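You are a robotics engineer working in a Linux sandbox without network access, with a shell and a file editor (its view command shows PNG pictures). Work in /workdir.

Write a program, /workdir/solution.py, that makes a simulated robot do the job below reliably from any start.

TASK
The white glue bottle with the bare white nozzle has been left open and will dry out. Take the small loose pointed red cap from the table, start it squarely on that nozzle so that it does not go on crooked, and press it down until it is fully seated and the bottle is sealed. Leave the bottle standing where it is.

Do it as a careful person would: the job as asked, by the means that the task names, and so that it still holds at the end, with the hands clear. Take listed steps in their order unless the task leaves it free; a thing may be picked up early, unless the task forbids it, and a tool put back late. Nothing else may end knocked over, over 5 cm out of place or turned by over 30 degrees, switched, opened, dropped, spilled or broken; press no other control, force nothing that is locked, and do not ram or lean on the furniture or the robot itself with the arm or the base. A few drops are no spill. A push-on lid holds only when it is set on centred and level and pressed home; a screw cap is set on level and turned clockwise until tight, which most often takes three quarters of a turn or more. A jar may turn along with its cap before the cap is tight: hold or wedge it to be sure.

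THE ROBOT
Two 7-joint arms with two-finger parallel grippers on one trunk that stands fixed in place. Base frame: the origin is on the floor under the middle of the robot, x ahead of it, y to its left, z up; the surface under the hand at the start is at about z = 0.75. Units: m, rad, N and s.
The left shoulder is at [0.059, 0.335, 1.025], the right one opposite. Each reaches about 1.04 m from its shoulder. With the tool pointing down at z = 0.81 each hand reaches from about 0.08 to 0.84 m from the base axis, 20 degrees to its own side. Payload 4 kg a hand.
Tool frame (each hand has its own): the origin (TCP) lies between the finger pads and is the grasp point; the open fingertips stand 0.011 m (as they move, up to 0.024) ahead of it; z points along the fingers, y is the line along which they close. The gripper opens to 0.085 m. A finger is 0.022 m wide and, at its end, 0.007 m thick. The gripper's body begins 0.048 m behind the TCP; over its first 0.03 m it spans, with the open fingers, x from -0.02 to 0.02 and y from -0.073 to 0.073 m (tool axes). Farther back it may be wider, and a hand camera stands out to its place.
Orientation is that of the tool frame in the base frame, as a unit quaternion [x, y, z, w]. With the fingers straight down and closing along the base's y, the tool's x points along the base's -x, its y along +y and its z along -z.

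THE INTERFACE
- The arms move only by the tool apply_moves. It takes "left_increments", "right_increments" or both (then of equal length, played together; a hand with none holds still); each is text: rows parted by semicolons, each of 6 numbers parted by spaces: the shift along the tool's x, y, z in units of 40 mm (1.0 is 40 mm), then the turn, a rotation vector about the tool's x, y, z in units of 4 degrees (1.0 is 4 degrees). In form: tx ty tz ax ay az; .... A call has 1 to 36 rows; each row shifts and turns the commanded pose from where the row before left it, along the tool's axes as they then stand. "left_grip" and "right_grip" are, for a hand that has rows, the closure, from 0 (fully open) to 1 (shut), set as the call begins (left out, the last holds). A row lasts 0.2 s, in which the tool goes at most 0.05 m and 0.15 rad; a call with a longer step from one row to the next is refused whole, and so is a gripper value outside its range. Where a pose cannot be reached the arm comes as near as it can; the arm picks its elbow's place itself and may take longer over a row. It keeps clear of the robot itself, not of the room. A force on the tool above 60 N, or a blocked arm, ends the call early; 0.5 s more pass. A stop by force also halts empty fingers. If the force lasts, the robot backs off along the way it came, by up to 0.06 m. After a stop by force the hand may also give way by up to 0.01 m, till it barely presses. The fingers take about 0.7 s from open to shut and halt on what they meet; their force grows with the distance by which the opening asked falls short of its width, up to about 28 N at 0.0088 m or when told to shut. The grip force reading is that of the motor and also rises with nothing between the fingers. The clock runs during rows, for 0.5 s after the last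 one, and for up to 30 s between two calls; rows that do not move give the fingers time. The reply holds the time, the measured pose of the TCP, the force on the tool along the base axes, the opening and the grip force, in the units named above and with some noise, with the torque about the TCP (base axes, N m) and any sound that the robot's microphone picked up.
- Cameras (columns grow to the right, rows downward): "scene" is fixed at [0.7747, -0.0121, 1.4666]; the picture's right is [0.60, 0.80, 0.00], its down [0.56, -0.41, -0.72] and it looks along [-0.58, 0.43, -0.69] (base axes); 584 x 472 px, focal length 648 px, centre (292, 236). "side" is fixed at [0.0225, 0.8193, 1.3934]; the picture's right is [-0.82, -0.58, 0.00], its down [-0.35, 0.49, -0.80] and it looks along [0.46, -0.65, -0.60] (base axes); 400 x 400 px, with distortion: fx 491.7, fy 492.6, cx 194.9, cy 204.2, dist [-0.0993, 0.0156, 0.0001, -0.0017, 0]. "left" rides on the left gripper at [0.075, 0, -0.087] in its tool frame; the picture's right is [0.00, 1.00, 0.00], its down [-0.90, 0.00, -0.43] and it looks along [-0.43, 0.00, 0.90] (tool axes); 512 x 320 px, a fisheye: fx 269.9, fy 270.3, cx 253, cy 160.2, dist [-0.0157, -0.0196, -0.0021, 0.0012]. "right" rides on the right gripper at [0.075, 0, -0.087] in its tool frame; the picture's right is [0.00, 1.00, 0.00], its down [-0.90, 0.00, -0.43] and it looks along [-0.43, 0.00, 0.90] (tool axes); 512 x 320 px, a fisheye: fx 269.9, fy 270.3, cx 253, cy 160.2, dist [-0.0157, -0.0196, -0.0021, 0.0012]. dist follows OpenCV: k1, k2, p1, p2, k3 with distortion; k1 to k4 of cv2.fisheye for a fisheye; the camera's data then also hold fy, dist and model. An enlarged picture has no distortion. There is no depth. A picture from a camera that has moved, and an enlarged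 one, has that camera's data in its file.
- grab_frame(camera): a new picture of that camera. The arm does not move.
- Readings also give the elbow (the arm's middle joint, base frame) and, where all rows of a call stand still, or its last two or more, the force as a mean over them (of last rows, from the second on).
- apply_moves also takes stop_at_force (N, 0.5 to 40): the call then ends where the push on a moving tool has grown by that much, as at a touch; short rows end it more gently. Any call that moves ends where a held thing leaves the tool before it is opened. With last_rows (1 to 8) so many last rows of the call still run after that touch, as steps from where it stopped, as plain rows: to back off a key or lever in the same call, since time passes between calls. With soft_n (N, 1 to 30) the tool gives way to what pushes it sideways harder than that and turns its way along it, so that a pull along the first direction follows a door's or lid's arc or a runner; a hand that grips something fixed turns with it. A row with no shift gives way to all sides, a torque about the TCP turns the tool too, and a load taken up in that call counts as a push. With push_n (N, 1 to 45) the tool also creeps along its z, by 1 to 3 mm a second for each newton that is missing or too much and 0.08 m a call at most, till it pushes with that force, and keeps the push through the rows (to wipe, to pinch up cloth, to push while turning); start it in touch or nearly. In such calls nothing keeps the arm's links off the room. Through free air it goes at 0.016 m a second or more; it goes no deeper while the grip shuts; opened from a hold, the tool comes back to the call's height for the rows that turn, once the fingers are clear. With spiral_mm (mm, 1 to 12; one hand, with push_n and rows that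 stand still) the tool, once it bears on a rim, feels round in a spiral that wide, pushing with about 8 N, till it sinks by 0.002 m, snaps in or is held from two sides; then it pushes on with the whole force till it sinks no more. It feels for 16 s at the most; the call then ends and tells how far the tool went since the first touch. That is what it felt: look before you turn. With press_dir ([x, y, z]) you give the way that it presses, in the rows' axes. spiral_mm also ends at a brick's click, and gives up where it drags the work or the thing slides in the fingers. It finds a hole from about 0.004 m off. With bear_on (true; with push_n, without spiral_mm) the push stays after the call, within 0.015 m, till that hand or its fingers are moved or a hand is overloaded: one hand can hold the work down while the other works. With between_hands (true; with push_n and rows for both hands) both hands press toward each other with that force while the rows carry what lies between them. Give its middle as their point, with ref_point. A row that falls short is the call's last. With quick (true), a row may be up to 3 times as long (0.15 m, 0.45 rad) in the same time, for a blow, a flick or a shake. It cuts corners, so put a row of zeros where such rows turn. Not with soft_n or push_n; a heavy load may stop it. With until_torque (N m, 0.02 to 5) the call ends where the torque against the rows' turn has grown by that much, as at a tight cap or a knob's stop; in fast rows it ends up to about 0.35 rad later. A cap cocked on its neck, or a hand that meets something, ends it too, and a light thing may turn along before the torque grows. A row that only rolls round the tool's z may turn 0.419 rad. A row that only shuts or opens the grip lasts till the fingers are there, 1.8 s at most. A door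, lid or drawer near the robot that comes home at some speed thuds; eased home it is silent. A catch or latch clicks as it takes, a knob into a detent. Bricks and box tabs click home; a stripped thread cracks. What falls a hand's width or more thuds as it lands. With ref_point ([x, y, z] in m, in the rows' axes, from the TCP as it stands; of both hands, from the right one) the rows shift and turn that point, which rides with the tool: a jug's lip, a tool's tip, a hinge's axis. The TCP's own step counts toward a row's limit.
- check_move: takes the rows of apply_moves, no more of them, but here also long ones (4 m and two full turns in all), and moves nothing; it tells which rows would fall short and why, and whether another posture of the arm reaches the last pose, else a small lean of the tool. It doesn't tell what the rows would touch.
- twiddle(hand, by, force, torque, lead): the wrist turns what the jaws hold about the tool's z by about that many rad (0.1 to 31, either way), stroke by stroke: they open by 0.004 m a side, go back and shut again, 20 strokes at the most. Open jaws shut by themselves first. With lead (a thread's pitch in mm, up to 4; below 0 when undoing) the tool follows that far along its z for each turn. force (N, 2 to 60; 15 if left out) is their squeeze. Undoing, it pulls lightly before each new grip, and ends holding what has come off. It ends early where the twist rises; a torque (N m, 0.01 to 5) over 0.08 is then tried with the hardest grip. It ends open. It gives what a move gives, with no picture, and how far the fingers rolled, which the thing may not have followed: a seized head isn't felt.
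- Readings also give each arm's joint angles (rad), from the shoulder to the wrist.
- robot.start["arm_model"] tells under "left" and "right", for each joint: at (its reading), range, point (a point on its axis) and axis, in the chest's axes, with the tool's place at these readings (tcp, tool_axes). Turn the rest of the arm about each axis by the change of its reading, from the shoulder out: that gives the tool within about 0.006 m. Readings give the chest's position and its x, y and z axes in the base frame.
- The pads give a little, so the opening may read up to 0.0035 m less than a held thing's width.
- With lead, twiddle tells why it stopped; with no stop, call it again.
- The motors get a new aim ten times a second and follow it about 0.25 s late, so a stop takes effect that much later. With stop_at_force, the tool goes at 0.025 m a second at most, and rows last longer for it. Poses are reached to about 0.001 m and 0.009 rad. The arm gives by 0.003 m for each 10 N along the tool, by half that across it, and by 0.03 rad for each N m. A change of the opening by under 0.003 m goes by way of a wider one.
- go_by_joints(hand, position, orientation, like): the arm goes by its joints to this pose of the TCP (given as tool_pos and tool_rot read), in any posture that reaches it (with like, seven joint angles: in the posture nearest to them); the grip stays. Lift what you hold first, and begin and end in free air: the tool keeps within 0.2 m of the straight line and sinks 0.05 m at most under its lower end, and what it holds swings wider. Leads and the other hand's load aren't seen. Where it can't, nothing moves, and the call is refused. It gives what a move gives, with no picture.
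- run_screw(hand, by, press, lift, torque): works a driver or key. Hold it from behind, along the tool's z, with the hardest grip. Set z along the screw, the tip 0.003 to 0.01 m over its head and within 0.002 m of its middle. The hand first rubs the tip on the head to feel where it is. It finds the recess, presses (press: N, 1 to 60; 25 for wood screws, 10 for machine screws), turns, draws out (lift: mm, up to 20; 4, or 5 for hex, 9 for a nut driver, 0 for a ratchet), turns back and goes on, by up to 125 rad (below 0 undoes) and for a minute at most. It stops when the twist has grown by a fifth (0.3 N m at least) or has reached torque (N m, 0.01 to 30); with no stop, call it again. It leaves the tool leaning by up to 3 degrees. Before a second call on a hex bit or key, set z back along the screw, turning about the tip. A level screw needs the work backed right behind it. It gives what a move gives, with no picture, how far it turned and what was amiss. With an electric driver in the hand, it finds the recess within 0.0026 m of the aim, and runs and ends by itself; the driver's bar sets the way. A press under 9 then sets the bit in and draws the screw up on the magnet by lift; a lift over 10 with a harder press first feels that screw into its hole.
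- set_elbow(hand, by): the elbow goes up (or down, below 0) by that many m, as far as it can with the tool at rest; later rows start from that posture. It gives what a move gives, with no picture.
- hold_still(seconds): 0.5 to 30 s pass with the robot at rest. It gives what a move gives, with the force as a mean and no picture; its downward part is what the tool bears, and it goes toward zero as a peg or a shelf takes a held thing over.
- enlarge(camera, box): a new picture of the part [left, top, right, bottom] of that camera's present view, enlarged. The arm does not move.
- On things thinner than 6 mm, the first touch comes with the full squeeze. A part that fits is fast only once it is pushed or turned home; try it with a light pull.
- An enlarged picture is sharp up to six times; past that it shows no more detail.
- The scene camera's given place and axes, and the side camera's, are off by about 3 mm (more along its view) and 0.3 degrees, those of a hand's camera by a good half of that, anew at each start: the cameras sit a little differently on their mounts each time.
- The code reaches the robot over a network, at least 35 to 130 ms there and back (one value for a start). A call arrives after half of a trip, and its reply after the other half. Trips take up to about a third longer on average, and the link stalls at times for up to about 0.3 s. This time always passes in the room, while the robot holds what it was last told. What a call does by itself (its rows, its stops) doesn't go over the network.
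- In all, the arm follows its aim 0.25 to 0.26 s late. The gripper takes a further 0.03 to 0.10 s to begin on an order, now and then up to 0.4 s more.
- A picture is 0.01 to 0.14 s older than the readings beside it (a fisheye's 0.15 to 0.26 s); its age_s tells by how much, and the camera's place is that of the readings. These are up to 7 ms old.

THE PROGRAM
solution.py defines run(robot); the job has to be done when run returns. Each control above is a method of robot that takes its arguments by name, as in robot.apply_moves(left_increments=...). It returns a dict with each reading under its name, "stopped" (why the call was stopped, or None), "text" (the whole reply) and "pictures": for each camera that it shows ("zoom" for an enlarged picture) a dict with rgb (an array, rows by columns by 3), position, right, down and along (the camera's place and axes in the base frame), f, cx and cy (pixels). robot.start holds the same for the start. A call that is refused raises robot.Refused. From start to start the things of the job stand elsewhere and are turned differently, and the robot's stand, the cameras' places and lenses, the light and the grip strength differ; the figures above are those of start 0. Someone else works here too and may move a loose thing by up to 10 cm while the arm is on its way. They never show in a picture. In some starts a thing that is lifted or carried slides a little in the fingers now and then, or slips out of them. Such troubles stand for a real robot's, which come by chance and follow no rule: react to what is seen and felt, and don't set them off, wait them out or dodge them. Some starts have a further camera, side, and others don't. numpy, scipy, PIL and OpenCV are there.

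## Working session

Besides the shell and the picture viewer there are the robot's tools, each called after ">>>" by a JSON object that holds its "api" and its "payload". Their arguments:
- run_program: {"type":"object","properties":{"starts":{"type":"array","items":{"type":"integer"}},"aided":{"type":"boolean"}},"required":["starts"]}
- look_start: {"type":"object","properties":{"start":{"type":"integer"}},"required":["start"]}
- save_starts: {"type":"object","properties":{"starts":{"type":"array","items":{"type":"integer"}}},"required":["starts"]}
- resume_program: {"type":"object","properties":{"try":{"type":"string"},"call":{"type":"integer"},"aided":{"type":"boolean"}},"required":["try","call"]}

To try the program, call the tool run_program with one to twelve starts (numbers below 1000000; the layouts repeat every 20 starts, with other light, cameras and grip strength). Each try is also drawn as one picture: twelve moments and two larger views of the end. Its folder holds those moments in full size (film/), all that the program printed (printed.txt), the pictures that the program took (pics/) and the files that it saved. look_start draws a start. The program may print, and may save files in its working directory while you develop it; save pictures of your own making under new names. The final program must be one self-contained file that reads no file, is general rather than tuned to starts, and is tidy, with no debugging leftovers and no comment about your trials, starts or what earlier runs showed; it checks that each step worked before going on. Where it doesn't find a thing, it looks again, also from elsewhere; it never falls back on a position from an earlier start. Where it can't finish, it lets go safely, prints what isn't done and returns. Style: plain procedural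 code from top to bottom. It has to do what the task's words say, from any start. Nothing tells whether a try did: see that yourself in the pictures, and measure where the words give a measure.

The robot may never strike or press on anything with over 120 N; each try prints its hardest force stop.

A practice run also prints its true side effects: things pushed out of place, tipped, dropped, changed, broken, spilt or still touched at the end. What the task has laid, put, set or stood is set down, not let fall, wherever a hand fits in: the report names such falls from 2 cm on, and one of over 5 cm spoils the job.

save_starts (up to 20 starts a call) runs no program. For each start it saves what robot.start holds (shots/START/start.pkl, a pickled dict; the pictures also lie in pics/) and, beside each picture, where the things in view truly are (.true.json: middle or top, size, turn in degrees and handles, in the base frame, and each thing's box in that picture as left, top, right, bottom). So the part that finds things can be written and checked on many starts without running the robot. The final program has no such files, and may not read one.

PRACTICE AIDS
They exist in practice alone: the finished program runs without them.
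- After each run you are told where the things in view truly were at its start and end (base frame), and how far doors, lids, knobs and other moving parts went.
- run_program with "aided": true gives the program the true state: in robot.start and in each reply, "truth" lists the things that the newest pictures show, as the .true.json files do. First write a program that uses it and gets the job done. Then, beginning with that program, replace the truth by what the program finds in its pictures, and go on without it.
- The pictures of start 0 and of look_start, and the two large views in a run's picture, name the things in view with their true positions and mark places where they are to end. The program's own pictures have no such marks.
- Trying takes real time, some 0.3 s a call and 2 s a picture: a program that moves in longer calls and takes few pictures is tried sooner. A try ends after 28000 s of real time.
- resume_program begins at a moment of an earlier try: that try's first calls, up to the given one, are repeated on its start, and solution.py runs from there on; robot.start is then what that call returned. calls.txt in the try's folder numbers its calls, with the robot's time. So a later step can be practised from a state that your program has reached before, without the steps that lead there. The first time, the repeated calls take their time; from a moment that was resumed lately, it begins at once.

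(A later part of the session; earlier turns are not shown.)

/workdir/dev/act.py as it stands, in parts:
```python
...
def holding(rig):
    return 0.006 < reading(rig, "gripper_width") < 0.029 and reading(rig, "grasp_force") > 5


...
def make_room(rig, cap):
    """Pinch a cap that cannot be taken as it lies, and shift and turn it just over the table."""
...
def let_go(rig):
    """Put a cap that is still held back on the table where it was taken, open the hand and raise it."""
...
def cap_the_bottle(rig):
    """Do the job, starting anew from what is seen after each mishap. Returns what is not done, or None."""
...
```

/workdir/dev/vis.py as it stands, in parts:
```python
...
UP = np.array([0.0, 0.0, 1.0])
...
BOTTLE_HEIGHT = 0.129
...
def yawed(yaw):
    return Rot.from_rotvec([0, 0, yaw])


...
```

```bash
cd /workdir; cat dev/act.py
```

```text
# ---------------------------------------------------------------- moving

def call(rig, control, **arguments):
    """Use a control of the robot, keeping its readings and whether a snap was heard."""
    reply = getattr(rig["robot"], control)(**arguments)
    rig["now"].update(reply)
    rig["snapped"] |= "snap" in str(reply.get("heard", ""))
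    return reply


def reading(rig, name):
    return np.array(rig["now"][f"{rig['hand']}_{name}"], float)


def tool_pose(rig):
    return reading(rig, "tool_pos"), Rot.from_quat(reading(rig, "tool_rot"))


def holding(rig):
    return 0.006 < reading(rig, "gripper_width") < 0.029 and reading(rig, "grasp_force") > 5


def aimed(yaw, lean):
    """Fingers down, swung out by lean towards the heading yaw, with the camera behind them."""
    return yawed(yaw) * Rot.from_quat([0, 1, 0, 0]) * Rot.from_rotvec([0, -lean, 0])


def make_rows(start, poses, step, turn_step):
    rows = []
    place, turn = start
    for goal, goal_turn in poses:
        twist = (turn.inv() * goal_turn).as_rotvec()
        count = int(max(np.linalg.norm(goal - place) / step, np.linalg.norm(twist) / turn_step)) + 1
        for i in range(count):
            along = (turn * Rot.from_rotvec(twist * i / count)).inv().apply(goal - place) / count
            rows.append(" ".join(f"{v:.5f}" for v in (*along / 0.04, *np.degrees(twist / count) / 4)))
        place, turn = goal, goal_turn
    return rows


def in_reach(rig, poses):
    rows = make_rows(tool_pose(rig), poses, 0.12, 0.6)
    try:
        reply = rig["robot"].check_move(**{rig["hand"] + "_increments": ";".join(rows)})
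    except rig["robot"].Refused:
        return False
    return "fall short" not in reply["text"]


def move(rig, poses, step=0.03, **options):
    """Go through the poses and come to rest. False if a touch, a slip or the reach ended it early."""
    rows = make_rows(tool_pose(rig), poses, step, 0.1) + [STILL] * 2
    for i in range(0, len(rows), 36):
        reply = call(rig, "apply_moves", **{rig["hand"] + "_increments": ";".join(rows[i:i + 36])}, **options)
        if reply["stopped"] or "out of reach" in reply["text"]:
            call(rig, "hold_still", seconds=0.5)
            return False
    return True


def shift(rig, by, step=0.01, **options):
    place, turn = tool_pose(rig)
    return move(rig, [(place + by, turn)], step, **options)


def settle(rig, place, turn):
    """Go gently to a pose close by, and take out what is left between it and the measured one."""
    for _ in range(4):
        at, facing = tool_pose(rig)
        if np.linalg.norm(at - place) < 0.0007 and (facing.inv() * turn).magnitude() < 0.015:
            break
        if not move(rig, [(place, turn)], 0.005, stop_at_force=4):
            return False
    return True


def rise_to(rig, height):
    """Take the hand straight up till the tool is that high over the table."""
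    rise = rig["table"] + height - tool_pose(rig)[0][2]
    if rise > 0.002:
        shift(rig, rise * UP, 0.02)


def set_opening(rig, width):
    hand = rig["hand"]
    call(rig, "apply_moves", **{hand + "_increments": ";".join([STILL] * 5), hand + "_grip": 1 - width / 0.085})


def route(rig, place, turn, long_way):
    """Poses that lead to a pose at a height that clears the bottle, rolling the short or the long way round."""
    at, facing = tool_pose(rig)
    swing = Rot.align_vectors([turn.apply(UP)], [facing.apply(UP)])[0]
    roll = ((swing * facing).inv() * turn).as_rotvec()[2]
    if long_way:
        roll -= np.copysign(2 * np.pi, roll)
    elif np.linalg.norm((place - at)[:2]) < 0.015 and (facing.inv() * turn).magnitude() < 0.2:
        return [(place, turn)]
    poses = []
    for part in np.linspace(0, 1, 7):
        p = at + part * (place - at)
        r = Rot.from_rotvec(part * swing.as_rotvec()) * facing * yawed(part * roll)
        lowest = (r.apply(HAND[:, :3])[:, 2] - HAND[:, 3]).min()
        poses.append((np.r_[p[:2], max(p[2], rig["table"] + BOTTLE_HEIGHT + 0.025 - lowest)], r))
    return poses + [(place, turn)]


def travel(rig, place, turn, hover=0.0):
    """Go to hover over a pose. False, with no move made, if the arm cannot get there and on down to it."""
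    for long_way in (False, True):
        poses = route(rig, place + hover * UP, turn, long_way)
        if in_reach(rig, poses + [(place, turn)]):
            move(rig, poses, 0.025)
            return True
    return False


def shoulder(rig, hand):
    return np.add(rig["now"]["chest position"], rig["robot"].start["arm_model"][hand]["point"][1])


def strain(rig, hand, place, turn):
    """Cost of a pose for an arm: it grows as the arm gets stretched out, folded up, twisted or bent back."""
    fingers = turn.apply(UP)
    span = np.linalg.norm(place - WRIST * fingers - shoulder(rig, hand))
    if not 0.27 < span < 0.735:
        return np.inf
    outward = unit((place - shoulder(rig, hand)) * [1, 1, 0])
    twist = 1 - np.cross(UP, outward) @ turn.apply([0, 1, 0])
    bend = np.linalg.norm(fingers[:2]) - fingers @ outward
    return (max(span - 0.6, 0) / 0.09) ** 4 + (max(0.36 - span, 0) / 0.05) ** 2 + twist + 3 * bend


def bottle_gap(rig, place, turn):
    """Least distance between the hand at a pose and the bottle."""
    foot, yaw = rig["bottle"]
    balls = yawed(-yaw).apply(place + turn.apply(HAND[:, :3]) - foot)
    return np.min([np.linalg.norm(np.maximum(np.abs(balls) - half, 0), axis=1) - HAND[:, 3] for half in BOTTLE_BOXES])


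def use_hand(rig, hand):
    """Make one hand the working one, with the other raised out of its way."""
    rig["hand"] = "right" if hand == "left" else "left"
    rest = np.array([0.36, np.copysign(0.42, shoulder(rig, rig["hand"])[1]), rig["table"] + 0.38])
    if np.linalg.norm(tool_pose(rig)[0] - rest) > 0.05 and not travel(rig, rest, aimed(0, 0)):
        rise_to(rig, 0.35)
    rig["hand"] = hand


def travel_to_best(rig, options, hover):
    """Hover over the cheapest of the options (cost, hand, place, turn, ...) that is in reach, and return it."""
    options = sorted((option for option in options if np.isfinite(option[0])), key=lambda option: option[0])
    for hand in dict.fromkeys(option[1] for option in options):
        if hand != rig["hand"] or not holding(rig):
            use_hand(rig, hand)
        for option in [option for option in options if option[1] == hand][:14]:
            if travel(rig, option[2], option[3], hover):
                return option
    return None


# ---------------------------------------------------------------- looking

def carried(cam, place, turn):
    """A camera's data after a rigid motion."""
    return {**cam, "position": place + turn.apply(np.array(cam["position"])),
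            **{axis: turn.apply(np.array(cam[axis])) for axis in ("right", "down", "along")}}


def camera_now(rig, name):
    cam = rig["robot"].start["pictures"][name]
    if name not in HANDS:
        return cam
    then, now = rig["robot"].start, rig["now"]
    turn = Rot.from_quat(now[name + "_tool_rot"]) * Rot.from_quat(then[name + "_tool_rot"]).inv()
    return carried(cam, now[name + "_tool_pos"] - turn.apply(then[name + "_tool_pos"]), turn)


def camera_names(rig):
    """The fixed cameras first, then those of the hands."""
    return sorted(rig["robot"].start["pictures"], key=lambda name: name in HANDS)


def frames(rig):
    return [call(rig, "grab_frame", camera=name)["pictures"][name] for name in camera_names(rig)]


def zoom(rig, name, middle, radius):
    """An enlarged picture of a ball of space, or None if the camera does not look there."""
    cam = camera_now(rig, name)
    pixel = project(cam, middle)
    offset = middle - cam["position"]
    if unit(offset) @ cam["along"] < 0.5 or not in_picture(cam, pixel, 8):
        return None
    size = np.array(cam["rgb"].shape[1::-1])
    half = np.clip(radius * cam["f"] / np.linalg.norm(offset), 16, size.min() / 2)
    pixel = np.clip(pixel, half, size - half)
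    box = [int(v) for v in (*pixel - half, *pixel + half)]
    return call(rig, "enlarge", camera=name, box=box)["pictures"]["zoom"]


def lookouts(rig):
    """Yields pictures of the table: first as the hands stand, then with a hand at other places."""
    yield frames(rig)
    for x, y in ((0.45, 0.1), (0.4, 0.45), (0.62, 0.15), (0.45, -0.2), (0.3, 0.2)):
        place = np.array([x, y, rig["table"] + 0.28])
        heading = place - shoulder(rig, rig["hand"])
        if travel(rig, place, aimed(np.arctan2(heading[1], heading[0]), 0.15)):
            yield frames(rig)


def confirm_bottle(rig, foot):
    """Check in an enlarged picture that the bottle stands about here; note its place and whether the cap is on."""
    tops = (NOZZLE, SEATED_CAP) if rig["picked_at"] is not None and not holding(rig) else (NOZZLE,)
    for name in camera_names(rig):
        view = zoom(rig, name, foot + 0.065 * UP, 0.085)
        if view is None:
            continue
        for top in tops:
            parts = [(top, 30), (COLLAR, 40), (BODY, 70)]
            score, place, yaw = match_bottle([view], foot, 0.016, 0.0016, ALL_YAWS, parts)
            red_top = is_red(view, place + np.outer(np.linspace(0.112, 0.126, 8), UP))
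            if score > 0.17 and red_top == (top is SEATED_CAP):
                rig["bottle"], rig["started"] = (place, yaw), red_top
                return True
    return False


def find_bottle(rig):
    if rig["bottle"] is not None and confirm_bottle(rig, rig["bottle"][0]):
        return True
    for views in lookouts(rig):
        if any(confirm_bottle(rig, foot) for _, foot, _ in bottle_candidates(views, rig["table"])[:3]):
            return True
    return False


def measure_nozzle(rig):
    """The bottle's foot, measured on nozzle and collar with the hand's camera; None if it is not there."""
    foot, yaw = rig["bottle"]
    view = zoom(rig, rig["hand"], foot + 0.108 * UP, 0.034)
    if view is None:
        return None
    parts = [(NOZZLE, 70), (COLLAR, 100)]
    _, foot, _ = match_bottle([view], foot, 0.016, 0.0008, [yaw], parts)
    foot, _, share = fit_pose([view], parts, any_edges, foot, yawed(yaw), [0.004, 0.004, 0.002] + [1e-5] * 3,
                              [0.0015, 0.001, 0.0007, 0.0004, 0.0004])
    if share < 0.55:
        return None
    rig["bottle"] = np.r_[foot[:2], rig["table"]], yaw
    return foot


def fit_cap(view, guess, spread, grip_width=None):
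    """Fit the cap's outline, from a guess (mouth, axis), to a red shape. Returns how well it fits, and the cap.

    With grip_width the view is in the tool's frame, and the pads hide the cap's sides.
    """
    mouth, axis = guess
    turn = Rot.align_vectors([axis], [UP])[0]
    points = mouth + turn.apply(CAP)
    pinched = (points[:, 2] < FINGERTIP + 0.002) & (np.abs(points[:, 0]) < FINGER_HALF_WIDTH + 0.002)
    if grip_width is not None and pinched.any():
        sides = points[pinched, 1]
        middle = (sides.min() + sides.max()) / 2
        points[pinched, 1] = np.clip(sides, middle - grip_width / 2, middle + grip_width / 2)
    mouth, turn, share = fit_pose([view], [(turn.inv().apply(points - mouth), 100)], cap_edges, mouth, turn, spread,
                                  [0.004, 0.003, 0.002, 0.001, 0.0006, 0.0004, 0.0004])
    return share * is_red(view, mouth + turn.apply(0.6 * CAP[::7] + 0.005 * UP)), (mouth, turn.apply(UP))


def resting_fits(rig, name, middle, radius, axes):
    """For each axis the best (share, cap) of a cap that rests so on the table near a place."""
    fits = [(0.0, None)] * len(axes)
    view = zoom(rig, name, middle, radius)
    if view is None:
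        return fits
    area = np.pi * (0.009 * view["f"] / np.linalg.norm(middle - view["position"])) ** 2
    for pixels, _ in red_blobs(view):
        if 0.4 < len(pixels) / area < 2.6:
            for i, axis in enumerate(axes):
                standing = axis[2] > 0.5
                centre = at_height(view, pixels.mean(0), rig["table"] + (0.0105 if standing else 0.0073))
                fit = fit_cap(view, (centre - 0.0105 * axis, axis),
                              [0.004, 0.004, 0.003, 0.01, 0.01, 0.01 if standing else 0.3])
                fits[i] = max(fits[i], fit, key=lambda f: f[0])
    return fits


def identify_cap(rig, middle):
    """The cap (mouth, axis) as it stands or lies near a place, judged from up to two cameras; or None."""
    axes = [UP] + [yawed(yaw).apply([0.993, 0, -0.12]) for yaw in HEADINGS[::4]]
    sightings = []
    for name in camera_names(rig):
        fits = resting_fits(rig, name, middle, 0.04, axes)
        if max(share for share, _ in fits) > 0.7:
            sightings.append(fits)
        if len(sightings) == 2:
            break
    if not sightings:
        return None
    shares = np.mean([[share for share, _ in fits] for fits in sightings], 0)
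    shares[0] += 0.05
    return max((fits[shares.argmax()] for fits in sightings), key=lambda f: min(f[0], 0.7))[1]


def find_cap(rig):
    for views in lookouts(rig):
        for middle, _ in cap_candidates(views, rig["table"])[:4]:
            cap = identify_cap(rig, middle)
            if cap is not None:
                return cap
    return None


def measure_loose_cap(rig, cap, radius):
    """The cap on the table measured anew with the hand's camera; None if it no longer rests like that."""
    share, cap = resting_fits(rig, rig["hand"], cap[0] + 0.012 * cap[1], radius, [cap[1]])[0]
    return cap if share > 0.7 else None


def measure_held_cap(rig, taken):
    """The cap (mouth, axis) in the tool's frame, given how it was taken; None if it is not seen in the fingers."""
    if not holding(rig):
        return None
    place, turn = tool_pose(rig)
    mouth, axis = taken
    sideways, down = np.array([0.0, 1.0, 0.0]), turn.inv().apply(-UP)
    view = zoom(rig, rig["hand"], place + turn.apply(mouth + 0.012 * axis + 0.004 * down), 0.03)
    view = carried(view, -turn.inv().apply(place), turn.inv())
    spread = np.r_[0.001 + 0.001 * sideways + 0.003 * np.abs(down), 0.06, 0.04, 0.06]
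    rolled = [(mouth + (y + 0.005 * (axis[1] - roll)) * sideways, unit(axis * [1, 0, 1] + roll * sideways))
              for y in (-0.0012, 0.0012) for roll in (-0.14, 0.0, 0.14)]
    slid = [(m + slide * down, a) for m, a in rolled for slide in (0.005, 0.01, 0.015)]
    swung = [(mouth + slide * down, Rot.from_rotvec(pitch * sideways).apply(axis))
             for slide in (0.0, 0.005, 0.01) for pitch in (-0.4, 0.4)]
    best = (0.0, None)
    for guesses, enough in (([taken] + rolled, 0.75), (slid, 0.6), (swung, 0.5)):
        best = max([best] + [fit_cap(view, guess, spread, reading(rig, "gripper_width")) for guess in guesses],
                   key=lambda fit: fit[0])
        if best[0] > enough:
            return best[1]
    return None


def measure_cap_on_bottle(rig):
    """The bottle's foot, how far (m) the cap is over its seat and how far (rad) it leans; None if it is not on."""
    foot, yaw = rig["bottle"]
    view = zoom(rig, rig["hand"], foot + 0.113 * UP, 0.036)
    if view is None:
        return None
    _, foot, _ = match_bottle([view], foot, 0.014, 0.0008, [yaw], [(SEATED_CAP, 60), (COLLAR, 100)])
    foot, _, _ = fit_pose([view], [(SEATED_CAP, 1), (COLLAR, 100)], any_edges, foot, yawed(yaw),
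                          [0.003, 0.003, 0.002] + [1e-5] * 3, [0.0015, 0.001, 0.0005, 0.0004])
    share, (mouth, axis) = fit_cap(view, (foot + SEAT * UP, UP), [0.0004, 0.0004, 0.004] + [0.1] * 3)
    if share < 0.55:
        return None
    rig["bottle"] = np.r_[foot[:2], rig["table"]], yaw
    return foot, mouth[2] - foot[2] - SEAT, np.arccos(axis[2])


# ---------------------------------------------------------------- the job

def grasp_pose(spot, yaw, lean):
    """Tool pose with the fingertips on both sides of a spot and their lower corners at its height."""
    turn, off_centre = aimed(yaw, lean), 0.005 * np.sin(lean)
    return spot + (FINGER_HALF_WIDTH - off_centre) * np.sin(lean) * UP - turn.apply([off_centre, 0, FINGERTIP]), turn


def spot_under(rig, cap):
    return np.r_[(cap[0] + 0.009 * cap[1])[:2], rig["table"]]


def crosswise(cap):
    """The heading that has the fingers at the sides of a lying cap and the camera over its point."""
    return np.arctan2(-cap[1][1], -cap[1][0])


def squared_up(held, turn, mouth):
    """The tool pose nearest to a turn that has the held cap upright, with its mouth at a place."""
    turn = Rot.align_vectors([UP], [turn.apply(held[1])])[0] * turn
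    return mouth - turn.apply(held[0]), turn


def grasp_options(rig, cap, headings, leans):
    """Ways to take the cap, costed by the arm's strain there and at the nozzle and by the room at the bottle."""
    nozzle = rig["bottle"][0] + (SEAT + 0.045) * UP
    options = []
    for lean in np.radians(leans):
        place, turn = grasp_pose(spot_under(rig, cap), crosswise(cap), lean)
        held = turn.inv().apply(cap[0] - place), turn.inv().apply(cap[1])
        upright = squared_up(held, turn, nozzle)[1]
        for hand in HANDS:
            later = min(strain(rig, hand, *squared_up(held, yawed(yaw) * upright, nozzle)) for yaw in HEADINGS)
            for yaw in headings:
                place, turn = grasp_pose(spot_under(rig, cap), yaw, lean)
                gap = min(bottle_gap(rig, place + height * UP, turn) for height in (0, 0.03, 0.06, 0.09))
                cost = (strain(rig, hand, place, turn) + strain(rig, hand, place + HOVER * UP, turn) + min(later, 20)
                        + (max(0.03 - gap, 0) / 0.01) ** 2 + 3 * abs(lean - 0.25) + 0.5 * (hand != rig["hand"]))
                if gap > 0.004:
                    options.append((cost, hand, place, turn, yaw, lean))
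    return options


def grip_loose_cap(rig, cap, yaw, lean):
    """Come down on the cap by eye, feel for the table and shut the fingers. Returns the cap in the tool's frame.

    None if the cap or the bottle is no longer where it was, or if the fingers did not get the cap.
    """
    planned_cap, planned_foot = cap, rig["bottle"][0]
    set_opening(rig, OPENING)
    if not find_bottle(rig) or np.linalg.norm(rig["bottle"][0] - planned_foot) > 0.015:
        return None
    for radius, height in ((0.05, 0.04), (0.033, 0.006), (0.026, 0.006)):
        cap = measure_loose_cap(rig, cap, radius)
        if cap is None or np.linalg.norm(cap[0] - planned_cap[0]) > 0.022:
            return None
        rolled_on = crosswise(cap) - crosswise(planned_cap) if cap[1][2] < 0.5 else 0.0
        place, turn = grasp_pose(spot_under(rig, cap), yaw + rolled_on, lean)
        if not settle(rig, place + height * UP, turn):
            return None
    move(rig, [(place - 0.008 * UP, turn)], 0.0015, stop_at_force=3)
    if tool_pose(rig)[0][2] > place[2] + 0.005:
        return None
    shift(rig, (0.0016 + 0.0004 * max(reading(rig, "ft_force")[2], 0)) * UP)
    set_opening(rig, 0)
    place, turn = rig["picked_at"] = tool_pose(rig)
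    return (turn.inv().apply(cap[0] - place), turn.inv().apply(cap[1])) if holding(rig) else None


def pick_cap(rig, cap):
    """Take the cap from the table. Returns it (mouth, axis) in the tool's frame, or None."""
    if cap[1][2] > 0.5:
        options = grasp_options(rig, cap, HEADINGS, (10, 20, 30))
    else:
        options = grasp_options(rig, cap, [crosswise(cap)], (0, 10, 20, 28))
    choice = travel_to_best(rig, options, HOVER)
    if choice is None:
        return make_room(rig, cap)
    held = grip_loose_cap(rig, cap, *choice[4:])
    if held is None or not shift(rig, 0.012 * UP):
        return None
    held = measure_held_cap(rig, held)
    if held is not None:
        rig["midway"][rig["hand"]] = (held[0] + 0.005 * held[1])[1]
    return held


def make_room(rig, cap):
    """Pinch a cap that cannot be taken as it lies, and shift and turn it just over the table."""
    choice = travel_to_best(rig, grasp_options(rig, cap, HEADINGS, (0, 10, 20, 30)), HOVER)
    if choice is None or grip_loose_cap(rig, cap, *choice[4:]) is None:
        return
    place, turn = tool_pose(rig)
    way = (rig["free_spot"] - place) * [1, 1, 0]
    way *= min(1.0, 0.08 / (np.linalg.norm(way) + 1e-6))
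    for spin in (0.9, -0.9, 0.4, -0.4, 0.0):
        poses = [(place + 0.004 * UP + part * way, yawed(spin * (part > 0.99)) * turn) for part in (0, 0.33, 0.67, 0.99, 1)]
        if min(bottle_gap(rig, *pose) for pose in poses) > 0.003 and in_reach(rig, poses):
            move(rig, poses, 0.005, stop_at_force=4)
            rig["picked_at"] = tool_pose(rig)
            return


def line_up(rig, taken, held):
    """Hold the cap upright just over the nozzle. Returns the cap in the hand and the bottle's foot, or None."""
    mouth = rig["bottle"][0] + SEAT * UP
    upright = squared_up(held, tool_pose(rig)[1], mouth)[1]
    poses = [squared_up(held, yawed(yaw) * upright, mouth) for yaw in HEADINGS]
    options = [(strain(rig, rig["hand"], place + 0.045 * UP, turn) + 0.5 * (turn * upright.inv()).magnitude(),
                rig["hand"], place, turn) for place, turn in poses]
    if travel_to_best(rig, options, 0.045) is None:
        return None
    for _ in range(6):
        held = measure_held_cap(rig, taken)
        foot = measure_nozzle(rig) if held is not None else None
        if foot is None:
            return None
        place, turn = tool_pose(rig)
        mouth = foot + (BOTTLE_HEIGHT + 0.011) * UP
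        lean = np.degrees(np.arccos(turn.apply(held[1])[2]))
        if np.linalg.norm((place + turn.apply(held[0]) - mouth) * [1, 1, 0.2]) < 0.0014 and lean < 8:
            return held, foot
        pose = squared_up(held, turn, mouth)
        settle(rig, *(pose if lean > 4 and in_reach(rig, [pose]) else (mouth - turn.apply(held[0]), turn)))
    return None


def lower_onto_nozzle(rig, taken, held, foot):
    """Lower the cap over the nozzle till it bears. False if it bears on the nozzle's tip, or not at all."""
    turn = tool_pose(rig)[1]
    for height, step in ((0.016, 0.003), (0.006, 0.002), (-0.01, 0.0012)):
        if not move(rig, [(foot + (SEAT + height) * UP - turn.apply(held[0]), turn)], step, stop_at_force=3):
            place, turn = tool_pose(rig)
            if (place + turn.apply(held[0]) - foot)[2] > SEAT + 0.008:
                held = measure_held_cap(rig, taken)
            return held is not None and holding(rig) and (place + turn.apply(held[0]) - foot)[2] < BOTTLE_HEIGHT - 0.007
    return False


def start_on_nozzle(rig, taken):
    """Bring the cap to the nozzle and set it on, loose, so that it settles squarely."""
    held = taken
    for _ in range(3):
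        lined_up = line_up(rig, taken, held)
        if lined_up is not None and lower_onto_nozzle(rig, taken, *lined_up):
            set_opening(rig, OPENING)
            return True
        rise_to(rig, 0.19)
        held = measure_held_cap(rig, taken)
        if held is None or not find_bottle(rig):
            break
    return False


def let_go(rig):
    """Put a cap that is still held back on the table where it was taken, open the hand and raise it."""
    if holding(rig) and rig["picked_at"] is not None:
        place, turn = rig["picked_at"]
        for _ in range(8):
            if min(bottle_gap(rig, place + height * UP, turn) for height in (0, 0.04, 0.08)) < 0.003:
                place = place + 0.015 * unit((place - rig["bottle"][0]) * [1, 1, 0])
        if np.linalg.norm(tool_pose(rig)[0] - place) < 0.02 or travel(rig, place, turn, 0.02):
            move(rig, [(place - 0.012 * UP, turn)], 0.002, stop_at_force=3)
    set_opening(rig, OPENING)
    rise_to(rig, 0.19)


def press_home(rig):
    """Press straight down in small steps till the cap has snapped on and bears firmly, then ease off."""
    start = tool_pose(rig)[0]
    force = 0.0
    for _ in range(14):
        shift(rig, np.r_[(start - tool_pose(rig)[0])[:2], -0.0025])
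        force = reading(rig, "ft_force")[2]
        if force > (16 if rig["snapped"] else 32) or not holding(rig) or tool_pose(rig)[0][2] < start[2] - 0.008:
            break
    for _ in range(8):
        if force > 3:
            shift(rig, np.r_[(start - tool_pose(rig)[0])[:2], 0.0003 * force])
            force = reading(rig, "ft_force")[2]


def seat_cap(rig):
    """Take hold of the cap on the nozzle and press it home. True once it was heard and seen to be seated."""
    facing = tool_pose(rig)[1]
    options = []
    for hand in HANDS:
        for lean in np.radians([10, 20, 30]):
            for yaw in HEADINGS:
                place, turn = grasp_pose(rig["bottle"][0] + GRIP_HEIGHT * UP, yaw, lean)
                cost = strain(rig, hand, place + 0.04 * UP, turn) + abs(lean - 0.3) + 10 * (hand != rig["hand"])
                options.append((cost + 2 * min((turn * facing.inv()).magnitude(), 0.5), hand, place, turn, yaw, lean))
    rise_to(rig, 0.17)
    choice = travel_to_best(rig, options, 0.04)
    if choice is None:
        return False
    midway = choice[3].apply([0, rig["midway"][rig["hand"]], 0])
    pressed = False
    for _ in range(4):
        seen = measure_cap_on_bottle(rig)
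        if seen is None:
            return False
        foot, gap, lean = seen
        square = gap < 0.005 and lean < np.radians(8)
        if pressed and rig["snapped"] and square and gap < 0.003:
            return True
        place, turn = grasp_pose(foot + GRIP_HEIGHT * UP - midway, *choice[4:])
        if settle(rig, place + 0.028 * UP, turn) and settle(rig, place, turn):
            set_opening(rig, 0)
            if holding(rig) and square:
                press_home(rig)
                pressed = True
            set_opening(rig, OPENING)
        shift(rig, (place[2] + 0.04 - tool_pose(rig)[0][2]) * UP)
    return False


def cap_the_bottle(rig):
    """Do the job, starting anew from what is seen after each mishap. Returns what is not done, or None."""
    misses = 0
    for _ in range(16):
        if not find_bottle(rig):
            return "the glue bottle was not found standing on the table"
        if not rig["started"]:
            rig["snapped"] = False
            cap = find_cap(rig)
            misses = misses + 1 if cap is None else 0
            if misses == 2:
                return "the red cap was not found, so the bottle is still open"
            if cap is not None and rig["free_spot"] is None:
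                rig["free_spot"] = spot_under(rig, cap)
            taken = pick_cap(rig, cap) if cap is not None else None
            if taken is None or not start_on_nozzle(rig, taken):
                let_go(rig)
                continue
        if seat_cap(rig):
            return None
    return "the cap is on the nozzle but not surely seated" if rig["started"] else "the cap is not on the nozzle"


def run(robot):
    rig = {"robot": robot, "now": dict(robot.start), "hand": "left", "table": TABLE_Z, "bottle": None,
           "free_spot": None, "picked_at": None, "midway": dict.fromkeys(HANDS, 0.0),
           "started": False, "snapped": False}
    problem = cap_the_bottle(rig)
    let_go(rig)
    rise_to(rig, 0.26)
    print("The cap is seated and the bottle is sealed." if problem is None else f"Not done: {problem}.")
```

```bash
cd /workdir; cat dev/debug.py dev/inject.py dev/mode.py dev/build.sh dev/sum.py dev/z.py
```

```text
import pickle, time, builtins
_S={'n':0,'rig':None,'truth':{},'fits':[]}
_LOG=open('log.txt','w')
def log(*a): builtins.print(*a,file=_LOG,flush=True)
def _f(v):
    if isinstance(v,Rot): return 'R'+str(np.round(v.apply([0,0,1.]),2).tolist())
    if isinstance(v,np.ndarray): return str(np.round(v,4).tolist()) if v.size<8 else '..'
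    if isinstance(v,(tuple,list)): return '('+','.join(_f(x) for x in v[:6])+')'
    if isinstance(v,dict): return '{}'
    if isinstance(v,float): return '%.3g'%v
    return str(v)
def _tr(names=('spare glue cap',)):
    t=_S['truth']; return ' T '+' '.join('%s t%s'%(t[n]['centre'],t[n]['tilt']) for n in names if n in t) if t else ''
_call=call
def call(rig,control,**a):
    _S['rig']=rig
    r=_call(rig,control,**a)
    for t in r.get('truth') or []: _S['truth'][t['name']]=t
    odd=[l[:90] for l in r['text'].split('\n') if not l.startswith(('left_','right_','chest','time_s','taken','left joints','right joints'))]
    if control not in('enlarge','grab_frame') and (odd or r.get('stopped')): log('   !',r.get('time_s'),odd,r[rig['hand']+'_tool_pos'],r[rig['hand']+'_ft_force'],r[rig['hand']+'_gripper_width'])
    return r
def _draw(cam,p,r,parts,txt):
    im=(255*(cam['rgb'][...,::-1]/255)**.7).astype(np.uint8).copy(); pts,n=outlines(cam,p,r,parts)
    for u in project(cam,p+r.apply(pts)): cv2.circle(im,tuple(np.rint(u).astype(int).tolist()),1,(0,255,0),-1)
    cv2.putText(im,txt,(5,im.shape[0]-8),0,.9,(0,255,255),2); _S['n']+=1
    cv2.imwrite('fit%03d.jpg'%_S['n'],im); return _S['n']
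def _wrap(name,extra=None):
    fn=globals()[name]
    def w(*a,**k):
        _S['fits']=[]
        r=fn(*a,**k); rig=_S['rig']; fits=_S['fits']; _S['fits']=[]; s=''
        if fits:
            v,b,parts=fits[-1] if name=='measure_cap_on_bottle' else max(fits,key=lambda f:f[1][2])
            s='#%d sh %s'%(_draw(v,b[0],b[1],parts,'%.2f'%b[2]),' '.join('%d'%(100*f[1][2]) for f in fits[:22]))
        log(rig['now']['time_s'] if rig else 0,name,'' if name=='resting_fits' else _f(r),s,extra(a,r) if extra else '')
        return r
    globals()[name]=w
def _held(a,r):
    if r is None: return ''
    p,R=tool_pose(a[0]); ax=R.apply(r[1]); c=p+R.apply(r[0])+0.0125*ax
    return 'c %s t%.1f w %.4f'%(_f(c),np.degrees(np.arccos(ax[2])),reading(a[0],'gripper_width'))+_tr()
_mb=match_bottle
def match_bottle(views,middle,half,step,yaws,parts=BOTTLE):
    r=_mb(views,middle,half,step,yaws,parts)
    if parts is not BOTTLE and len(parts)==3: log('     match %.2f'%r[0],_f(r[1]),'#%d'%_draw(views[0],r[1],yawed(r[2]),parts,'m %.2f'%r[0]),_tr(['spare glue bottle']))
    return r
_fp=fit_pose
def fit_pose(views,parts,*a):
    r=_fp(views,parts,*a); _S['fits'].append((views[0],r,parts)); return r
_wrap('resting_fits',lambda a,r:a[1])
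for _n in ('find_cap','measure_loose_cap','measure_cap_on_bottle'): _wrap(_n,lambda a,r:_tr())
_wrap('measure_nozzle',lambda a,r:_tr(['spare glue bottle']))
for _n in ('travel_to_best','grip_loose_cap','lower_onto_nozzle','press_home','make_room','let_go','seat_cap'): _wrap(_n,lambda a,r:_f(reading(a[0],'tool_pos'))+_f(reading(a[0],'ft_force'))+_tr())
_wrap('measure_held_cap',_held)
_ir=in_reach
def in_reach(rig,poses):
    r=_ir(rig,poses)
    if not r:
        rows=make_rows(tool_pose(rig),poses,0.12,0.6)
        try: t=rig['robot'].check_move(**{rig['hand']+'_increments':';'.join(rows)})['text']
        except Exception as e: t=str(e)
        log('     noreach',rig['hand'],_f(poses[-1]),len(rows),t[t.find('('):][:80])
    return r
_son=start_on_nozzle
_I={'left':1}
def start_on_nozzle(rig,taken):
    if _I['left']<=0: return _son(rig,taken)
    _I['left']-=1
    g=np.random.default_rng(int(abs(sum(rig['robot'].start['left_joint angles']))*1e4)+SEED)
    p,R=tool_pose(rig); foot=rig['bottle'][0]
    for _ in range(40):
        if MODE=='lie':
            f=g.uniform(0,max(0.01,1-0.1/np.linalg.norm((foot-p)[:2]))); q=p+f*(foot-p); q[2]=0.85
            a=g.uniform(0,2*np.pi); T=Rot.from_rotvec(0.8*np.array([np.cos(a),np.sin(a),0]))*R
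            if bottle_gap(rig,q,T)<0.02: continue
        else:
            a=g.uniform(0,2*np.pi); m=foot+g.uniform(0.008,0.035)*np.array([np.cos(a),np.sin(a),0])+0.15*UP
            q,T=squared_up(taken,R,m)
        if travel(rig,q,T): break
    set_opening(rig,OPENING); call(rig,'hold_still',seconds=2); rise_to(rig,0.2)
    log('INJECT',_f(q),_tr(('spare glue cap','spare glue bottle')))
    return False
MODE='lie'; SEED=0
cd /workdir; cat dev/vis.py dev/act.py dev/debug.py "$@" > solution.py; python3 -c "import solution"
import sys,glob,re
for d in sorted(glob.glob('/workdir/runs/%s_start*'%sys.argv[1]),key=lambda x:int(x.split('start')[1])):
    L=open(d+'/log.txt').read().split('\n')
    ev=[]
    for l in L:
        if 'left the tool' in l: ev.append('SLIP')
        elif 'heard: snap' in l: ev.append('snap%.0f'%float(re.findall(r'(-?[\d.]+)\] [\d.]+$',l)[0]))
        elif 'out of reach' in l: ev.append('OOR')
        elif ' find_cap None' in l: ev.append('nocap')
        elif ' find_cap ' in l: ev.append('stand' if re.search(r', (1\.0|0\.99\d*)\]\)',l) else 'LYING')
        elif ' make_room' in l: ev.append('ROOM')
        elif re.search(r' (grip_loose_cap|measure_held_cap|measure_nozzle|measure_cap_on_bottle|travel_to_best|measure_loose_cap) None',l): ev.append(l.split()[1].replace('measure_','')+'-')
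        elif 'lower_onto_nozzle False' in l: ev.append('lower-')
        elif 'measure_cap_on_bottle' in l:
            m=re.search(r'\],([-\d.e]+),([-\d.e]+)\)',l); ev.append('g%.1f/%.0f'%(1000*float(m[1]),57*float(m[2])))
    print(d.split('/')[-1],'noreach%d'%sum('noreach' in l for l in L),' '.join(ev),'|',open(d+'/printed.txt').read().strip()[-45:])
import cv2,glob,numpy as np,sys
d=sys.argv[1]; pat=sys.argv[2] if len(sys.argv)>2 else 'pics/*zoom*.png'
n=int(sys.argv[3]) if len(sys.argv)>3 else 4
w=int(sys.argv[4]) if len(sys.argv)>4 else 400
f=sorted(glob.glob(d+'/'+pat))
ims=[]
for x in f:
    a=cv2.imread(x); s=w/max(a.shape[:2]); a=cv2.resize(a,None,fx=s,fy=s,interpolation=cv2.INTER_AREA); o=np.zeros((w,w,3),np.uint8); o[:a.shape[0],:a.shape[1]]=a[:w,:w]
    cv2.putText(o,(x.split('/')[1] if '*' in d or '[' in d else '')+' '+x.split('/')[-1][:-4],(2,12),0,.4,(0,255,0),1); ims.append(o)
while len(ims)%n: ims.append(ims[0]*0)
cv2.imwrite('/tmp/a.png',np.vstack([np.hstack(ims[i:i+n]) for i in range(0,len(ims),n)]))
```

```bash
cd /workdir && python3 - <<'E'
import re
p='dev/act.py'; s=open(p).read()
s=s.replace("""    if choice is None:
        return make_room(rig, cap)
""","""    if choice is None:
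        make_room(rig, cap)
        return None
""")
s=s.replace("""        poses = [(place + 0.004 * UP + part * way, yawed(spin * (part > 0.99)) * turn) for part in (0, 0.33, 0.67, 0.99, 1)]
""","""        poses = [(place + 0.004 * UP + part * way, turn) for part in np.linspace(0, 1, 4)]
        poses.append((poses[-1][0], yawed(spin) * turn))
""")
s=s.replace("""            return held is not None and holding(rig) and (place + turn.apply(held[0]) - foot)[2] < BOTTLE_HEIGHT - 0.007
""","""            if held is None or not holding(rig):
                return False
            return (place + turn.apply(held[0]) - foot)[2] < BOTTLE_HEIGHT - 0.007
""")
s=s.replace("""    problem = cap_the_bottle(rig)
    let_go(rig)
""","""    try:
        problem = cap_the_bottle(rig)
    except robot.Refused as refusal:
        problem = f"the cap is not seated, since the robot refused a call ({refusal})"
    let_go(rig)
""")
open(p,'w').write(s)
p='dev/vis.py'; s=open(p).read()
s='''"""Seal the open glue bottle: take the red cap from the table, start it squarely on the nozzle, press it home.

Bottle and cap are found by fitting their outlines in the pictures. After a mishap the job begins again from
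what is then seen.
"""
'''+s
open(p,'w').write(s)
E
awk 'length>120{print FILENAME": "FNR}' dev/vis.py dev/act.py; echo "MODE='near'; SEED=0" > dev/mode.py; bash dev/build.sh dev/inject.py dev/mode.py
```

```text
(no output)
```

>>> {"api": "run_program", "payload": {"starts": [20,21,23,24,26,28,29,31], "aided": true}}

```text
start 20: the program ran to its end; ended at 189 s after 126 calls; force stops 0; side effects: none; picture: runs/016_start20/film.png
truly, at the start (base frame, m): spare glue bottle middle [0.443, 0.293, 0.814], turned 27.0 degrees; clear key middle [0.561, 0.369, 0.803], slid to -0.0 (shut 0.0, open 0.006); spare glue cap middle [0.39, 0.55, 0.763], turned 90.0 degrees; count key middle [0.561, 0.346, 0.804], slid to -0.0 (shut 0.0, open 0.006); paste cap middle [0.572, 0.465, 0.765], turned 112.0 degrees; tally counter middle [0.565, 0.355, 0.773], turned 90.0 degrees; paper paste bottle middle [0.625, 0.486, 0.765], turned 112.0 degrees; tape roll middle [0.66, 0.606, 0.802], turned to -0.0 degrees (shut 0.0, open 360.0); tape dispenser middle [0.642, 0.605, 0.782], turned -178.0 degrees; ink pad middle [0.61, 0.035, 0.758], turned 90.0 degrees; batch card middle [0.588, 0.195, 0.75], turned -118.0 degrees; rubber stamp middle [0.655, 0.122, 0.789], turned 152.0 degrees; pen cap middle [0.643, 0.648, 0.757], turned 89.0 degrees; ballpoint pen middle [0.697, 0.653, 0.755], turned 89.0 degrees
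truly, at the end (base frame, m): spare glue bottle middle [0.443, 0.293, 0.814], turned 26.0 degrees; spare glue cap middle [0.443, 0.293, 0.872], turned 65.0 degrees; count key middle [0.561, 0.346, 0.804], slid to -0.0 (shut 0.0, open 0.006); clear key middle [0.561, 0.369, 0.803], slid to -0.0 (shut 0.0, open 0.006); tally counter middle [0.565, 0.355, 0.773], turned 90.0 degrees; batch card middle [0.588, 0.195, 0.75], turned -118.0 degrees; paste cap middle [0.572, 0.465, 0.765], turned 112.0 degrees; rubber stamp middle [0.655, 0.122, 0.789], turned 152.0 degrees; paper paste bottle middle [0.625, 0.486, 0.765], turned 112.0 degrees; ink pad middle [0.61, 0.035, 0.758], turned 90.0 degrees; tape roll middle [0.66, 0.606, 0.802], turned to -0.0 degrees (shut 0.0, open 360.0); tape dispenser middle [0.642, 0.605, 0.782], turned -178.0 degrees
truly, parts that move: clear key slides from 0 (shut) to 6 (open) mm: -0 at the start, -0 to -0 on the way, -0 at the end; count key slides from 0 (shut) to 6 (open) mm: -0 at the start, -0 to -0 on the way, -0 at the end; tape roll turns from 0 (shut) to 360 (open) degrees: -0 at the start, -0 to -0 on the way, -0 at the end
The cap is seated and the bottle is sealed.

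start 21: the program ran to its end; ended at 145 s after 107 calls; force stops 0; side effects: none; picture: runs/016_start21/film.png
truly, at the start (base frame, m): spare glue bottle middle [0.585, -0.121, 0.814], turned 117.0 degrees; batch card middle [0.624, -0.278, 0.75], turned -163.0 degrees; rubber stamp middle [0.62, -0.377, 0.789], turned 107.0 degrees; count key middle [0.712, -0.152, 0.804], slid to -0.0 (shut 0.0, open 0.006); ink pad middle [0.527, -0.407, 0.758], turned 45.0 degrees; clear key middle [0.728, -0.136, 0.803], slid to -0.0 (shut 0.0, open 0.006); tally counter middle [0.721, -0.149, 0.773], turned 45.0 degrees; spare glue cap middle [0.735, 0.113, 0.763], turned 45.0 degrees; paste cap middle [0.803, -0.076, 0.765], turned 67.0 degrees
truly, at the end (base frame, m): spare glue bottle middle [0.585, -0.121, 0.814], turned 117.0 degrees; spare glue cap middle [0.585, -0.121, 0.872], turned 41.0 degrees; count key middle [0.712, -0.152, 0.804], slid to -0.0 (shut 0.0, open 0.006); clear key middle [0.728, -0.136, 0.803], slid to -0.0 (shut 0.0, open 0.006); tally counter middle [0.721, -0.149, 0.773], turned 45.0 degrees; batch card middle [0.624, -0.278, 0.75], turned -163.0 degrees; paste cap middle [0.803, -0.076, 0.765], turned 67.0 degrees; rubber stamp middle [0.62, -0.377, 0.789], turned 107.0 degrees; paper paste bottle middle [0.856, -0.099, 0.765], turned 67.0 degrees; ink pad middle [0.527, -0.407, 0.758], turned 45.0 degrees; tape roll middle [0.966, -0.039, 0.802], turned to -0.0 degrees (shut 0.0, open 360.0)
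truly, parts that move: count key slides from 0 (shut) to 6 (open) mm: -0 at the start, -0 to -0 on the way, -0 at the end; clear key slides from 0 (shut) to 6 (open) mm: -0 at the start, -0 to -0 on the way, -0 at the end; tape roll turns from 0 (shut) to 360 (open) degrees: -0 at the start, -0 to -0 on the way, -0 at the end
The cap is seated and the bottle is sealed.

start 23: the program ran to its end; ended at 269 s after 213 calls; force stops 0; side effects: none; picture: runs/016_start23/film.png
truly, at the start (base frame, m): spare glue bottle middle [0.663, -0.016, 0.814], turned 117.0 degrees; count key middle [0.712, -0.223, 0.804], slid to -0.0 (shut 0.0, open 0.006); clear key middle [0.728, -0.207, 0.803], slid to -0.0 (shut 0.0, open 0.006); tally counter middle [0.721, -0.219, 0.773], turned 45.0 degrees; batch card middle [0.624, -0.349, 0.75], turned -163.0 degrees; rubber stamp middle [0.62, -0.448, 0.789], turned 107.0 degrees; paste cap middle [0.803, -0.147, 0.765], turned 67.0 degrees; ink pad middle [0.527, -0.478, 0.758], turned 45.0 degrees; spare glue cap middle [0.735, 0.042, 0.763], turned 45.0 degrees; paper paste bottle middle [0.856, -0.169, 0.765], turned 67.0 degrees
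truly, at the end (base frame, m): spare glue bottle middle [0.663, -0.015, 0.814], turned 117.0 degrees; spare glue cap middle [0.663, -0.015, 0.872], turned 145.0 degrees; clear key middle [0.728, -0.207, 0.803], slid to -0.0 (shut 0.0, open 0.006); count key middle [0.712, -0.223, 0.804], slid to -0.0 (shut 0.0, open 0.006); paste cap middle [0.803, -0.147, 0.765], turned 67.0 degrees; tally counter middle [0.721, -0.219, 0.773], turned 45.0 degrees; paper paste bottle middle [0.856, -0.169, 0.765], turned 67.0 degrees; tape roll middle [0.966, -0.11, 0.802], turned to -0.0 degrees (shut 0.0, open 360.0); tape dispenser middle [0.953, -0.098, 0.782], turned 137.0 degrees; batch card middle [0.624, -0.349, 0.75], turned -163.0 degrees
truly, parts that move: count key slides from 0 (shut) to 6 (open) mm: -0 at the start, -0 to -0 on the way, -0 at the end; clear key slides from 0 (shut) to 6 (open) mm: -0 at the start, -0 to -0 on the way, -0 at the end; tape roll turns from 0 (shut) to 360 (open) degrees: -0 at the start, -0 to -0 on the way, -0 at the end
The cap is seated and the bottle is sealed.

start 24: the program ran to its end; ended at 258 s after 176 calls; force stops 0; side effects: none; picture: runs/016_start24/film.png
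truly, at the start (base frame, m): spare glue bottle middle [0.545, -0.221, 0.814], turned 37.0 degrees; rubber stamp middle [0.62, -0.448, 0.789], turned 107.0 degrees; ink pad middle [0.527, -0.477, 0.758], turned 45.0 degrees; batch card middle [0.624, -0.349, 0.75], turned -163.0 degrees; count key middle [0.712, -0.223, 0.804], slid to -0.0 (shut 0.0, open 0.006); spare glue cap middle [0.735, 0.042, 0.763], turned 45.0 degrees; clear key middle [0.728, -0.206, 0.803], slid to -0.0 (shut 0.0, open 0.006); tally counter middle [0.721, -0.219, 0.773], turned 45.0 degrees
truly, at the end (base frame, m): spare glue bottle middle [0.545, -0.221, 0.814], turned 37.0 degrees; spare glue cap middle [0.545, -0.221, 0.872], turned 34.0 degrees; count key middle [0.712, -0.223, 0.804], slid to -0.0 (shut 0.0, open 0.006); clear key middle [0.728, -0.206, 0.803], slid to -0.0 (shut 0.0, open 0.006); batch card middle [0.624, -0.349, 0.75], turned -163.0 degrees; tally counter middle [0.721, -0.219, 0.773], turned 45.0 degrees; rubber stamp middle [0.62, -0.448, 0.789], turned 107.0 degrees; ink pad middle [0.527, -0.477, 0.758], turned 45.0 degrees; paste cap middle [0.803, -0.147, 0.765], turned 67.0 degrees; paper paste bottle middle [0.856, -0.169, 0.765], turned 67.0 degrees
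truly, parts that move: count key slides from 0 (shut) to 6 (open) mm: -0 at the start, -0 to -0 on the way, -0 at the end; clear key slides from 0 (shut) to 6 (open) mm: -0 at the start, -0 to -0 on the way, -0 at the end; tape roll turns from 0 (shut) to 360 (open) degrees: -0 at the start, -0 to -0 on the way, -0 at the end
The cap is seated and the bottle is sealed.

start 26: the program ran to its end; ended at 466 s after 420 calls; force stops 0; side effects: spare glue/cap tipped; spare glue/cap is still touched; picture: runs/016_start26/film.png
truly, at the start (base frame, m): spare glue bottle middle [0.621, -0.103, 0.814], turned 121.0 degrees; count key middle [0.712, -0.223, 0.804], slid to -0.0 (shut 0.0, open 0.006); batch card middle [0.624, -0.349, 0.75], turned -163.0 degrees; clear key middle [0.728, -0.207, 0.803], slid to -0.0 (shut 0.0, open 0.006); rubber stamp middle [0.62, -0.448, 0.789], turned 107.0 degrees; tally counter middle [0.721, -0.219, 0.773], turned 45.0 degrees; ink pad middle [0.527, -0.478, 0.758], turned 45.0 degrees
truly, at the end (base frame, m): spare glue bottle middle [0.621, -0.103, 0.814], turned 121.0 degrees; spare glue cap middle [0.314, 0.211, 0.997], turned 48.0 degrees; ink pad middle [0.527, -0.478, 0.758], turned 45.0 degrees; rubber stamp middle [0.62, -0.448, 0.789], turned 107.0 degrees
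truly, parts that move: count key slides from 0 (shut) to 6 (open) mm: -0 at the start, -0 to -0 on the way, -0 at the end; clear key slides from 0 (shut) to 6 (open) mm: -0 at the start, -0 to -0 on the way, -0 at the end; tape roll turns from 0 (shut) to 360 (open) degrees: -0 at the start, -0 to -0 on the way, -0 at the end
Not done: the red cap was not found, so the bottle is still open.

start 28: the program ran to its end; ended at 327 s after 232 calls; force stops 0; side effects: none; picture: runs/016_start28/film.png
truly, at the start (base frame, m): spare glue bottle middle [0.575, -0.189, 0.814], turned 43.0 degrees; batch card middle [0.624, -0.349, 0.75], turned -163.0 degrees; count key middle [0.712, -0.223, 0.804], slid to -0.0 (shut 0.0, open 0.006); rubber stamp middle [0.62, -0.448, 0.789], turned 107.0 degrees; clear key middle [0.728, -0.207, 0.803], slid to -0.0 (shut 0.0, open 0.006); ink pad middle [0.527, -0.478, 0.758], turned 45.0 degrees; tally counter middle [0.721, -0.219, 0.773], turned 45.0 degrees; spare glue cap middle [0.735, 0.042, 0.763], turned 45.0 degrees
truly, at the end (base frame, m): spare glue bottle middle [0.574, -0.189, 0.814], turned 43.0 degrees; spare glue cap middle [0.574, -0.189, 0.872], turned 16.0 degrees; count key middle [0.712, -0.223, 0.804], slid to -0.0 (shut 0.0, open 0.006); clear key middle [0.728, -0.207, 0.803], slid to -0.0 (shut 0.0, open 0.006); tally counter middle [0.721, -0.219, 0.773], turned 45.0 degrees; batch card middle [0.624, -0.349, 0.75], turned -163.0 degrees; paste cap middle [0.803, -0.147, 0.765], turned 67.0 degrees; rubber stamp middle [0.62, -0.448, 0.789], turned 107.0 degrees; ink pad middle [0.527, -0.478, 0.758], turned 45.0 degrees; paper paste bottle middle [0.856, -0.169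, 0.765], turned 67.0 degrees
truly, parts that move: count key slides from 0 (shut) to 6 (open) mm: -0 at the start, -0 to -0 on the way, -0 at the end; clear key slides from 0 (shut) to 6 (open) mm: -0 at the start, -0 to -0 on the way, -0 at the end; tape roll turns from 0 (shut) to 360 (open) degrees: -0 at the start, -0 to -0 on the way, -0 at the end
The cap is seated and the bottle is sealed.

start 29: the program ran to its end; ended at 166 s after 104 calls; force stops 0; side effects: none; picture: runs/016_start29/film.png
truly, at the start (base frame, m): spare glue bottle middle [0.499, -0.163, 0.814], turned 36.0 degrees; batch card middle [0.589, -0.313, 0.75], turned -163.0 degrees; rubber stamp middle [0.585, -0.412, 0.789], turned 107.0 degrees; count key middle [0.677, -0.188, 0.804], slid to -0.0 (shut 0.0, open 0.006); ink pad middle [0.492, -0.442, 0.758], turned 45.0 degrees; clear key middle [0.693, -0.171, 0.803], slid to -0.0 (shut 0.0, open 0.006); tally counter middle [0.686, -0.184, 0.773], turned 45.0 degrees; spare glue cap middle [0.7, 0.078, 0.763], turned 45.0 degrees; paste cap middle [0.768, -0.112, 0.765], turned 67.0 degrees
truly, at the end (base frame, m): spare glue bottle middle [0.5, -0.163, 0.814], turned 36.0 degrees; spare glue cap middle [0.5, -0.163, 0.872], turned 178.0 degrees; count key middle [0.677, -0.188, 0.804], slid to -0.0 (shut 0.0, open 0.006); clear key middle [0.693, -0.171, 0.803], slid to -0.0 (shut 0.0, open 0.006); tally counter middle [0.686, -0.184, 0.773], turned 45.0 degrees; batch card middle [0.589, -0.313, 0.75], turned -163.0 degrees; rubber stamp middle [0.585, -0.412, 0.789], turned 107.0 degrees; paste cap middle [0.768, -0.112, 0.765], turned 67.0 degrees; ink pad middle [0.492, -0.442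, 0.758], turned 45.0 degrees; paper paste bottle middle [0.821, -0.134, 0.765], turned 67.0 degrees
truly, parts that move: count key slides from 0 (shut) to 6 (open) mm: -0 at the start, -0 to -0 on the way, -0 at the end; clear key slides from 0 (shut) to 6 (open) mm: -0 at the start, -0 to -0 on the way, -0 at the end; tape roll turns from 0 (shut) to 360 (open) degrees: -0 at the start, -0 to -0 on the way, -0 at the end
The cap is seated and the bottle is sealed.

start 31: the program ran to its end; ended at 156 s after 100 calls; force stops 0; side effects: none; picture: runs/016_start31/film.png
truly, at the start (base frame, m): spare glue bottle middle [0.489, -0.1, 0.814], turned 109.0 degrees; count key middle [0.677, -0.188, 0.804], slid to -0.0 (shut 0.0, open 0.006); clear key middle [0.693, -0.171, 0.803], slid to -0.0 (shut 0.0, open 0.006); batch card middle [0.589, -0.313, 0.75], turned -163.0 degrees; tally counter middle [0.686, -0.184, 0.773], turned 45.0 degrees; rubber stamp middle [0.585, -0.412, 0.789], turned 107.0 degrees; ink pad middle [0.492, -0.442, 0.758], turned 45.0 degrees; paste cap middle [0.768, -0.112, 0.765], turned 67.0 degrees; spare glue cap middle [0.7, 0.078, 0.763], turned 45.0 degrees; paper paste bottle middle [0.821, -0.134, 0.765], turned 67.0 degrees
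truly, at the end (base frame, m): spare glue bottle middle [0.488, -0.1, 0.814], turned 109.0 degrees; spare glue cap middle [0.488, -0.1, 0.872], turned 57.0 degrees; count key middle [0.677, -0.188, 0.804], slid to -0.0 (shut 0.0, open 0.006); clear key middle [0.693, -0.171, 0.803], slid to -0.0 (shut 0.0, open 0.006); tally counter middle [0.686, -0.184, 0.773], turned 45.0 degrees; batch card middle [0.589, -0.313, 0.75], turned -163.0 degrees; paste cap middle [0.768, -0.112, 0.765], turned 67.0 degrees; rubber stamp middle [0.585, -0.412, 0.789], turned 107.0 degrees; paper paste bottle middle [0.821, -0.134, 0.765], turned 67.0 degrees; ink pad middle [0.492, -0.442, 0.758], turned 45.0 degrees
truly, parts that move: count key slides from 0 (shut) to 6 (open) mm: -0 at the start, -0 to -0 on the way, -0 at the end; clear key slides from 0 (shut) to 6 (open) mm: -0 at the start, -0 to -0 on the way, -0 at the end; tape roll turns from 0 (shut) to 360 (open) degrees: -0 at the start, -0 to -0 on the way, -0 at the end
The cap is seated and the bottle is sealed.
```

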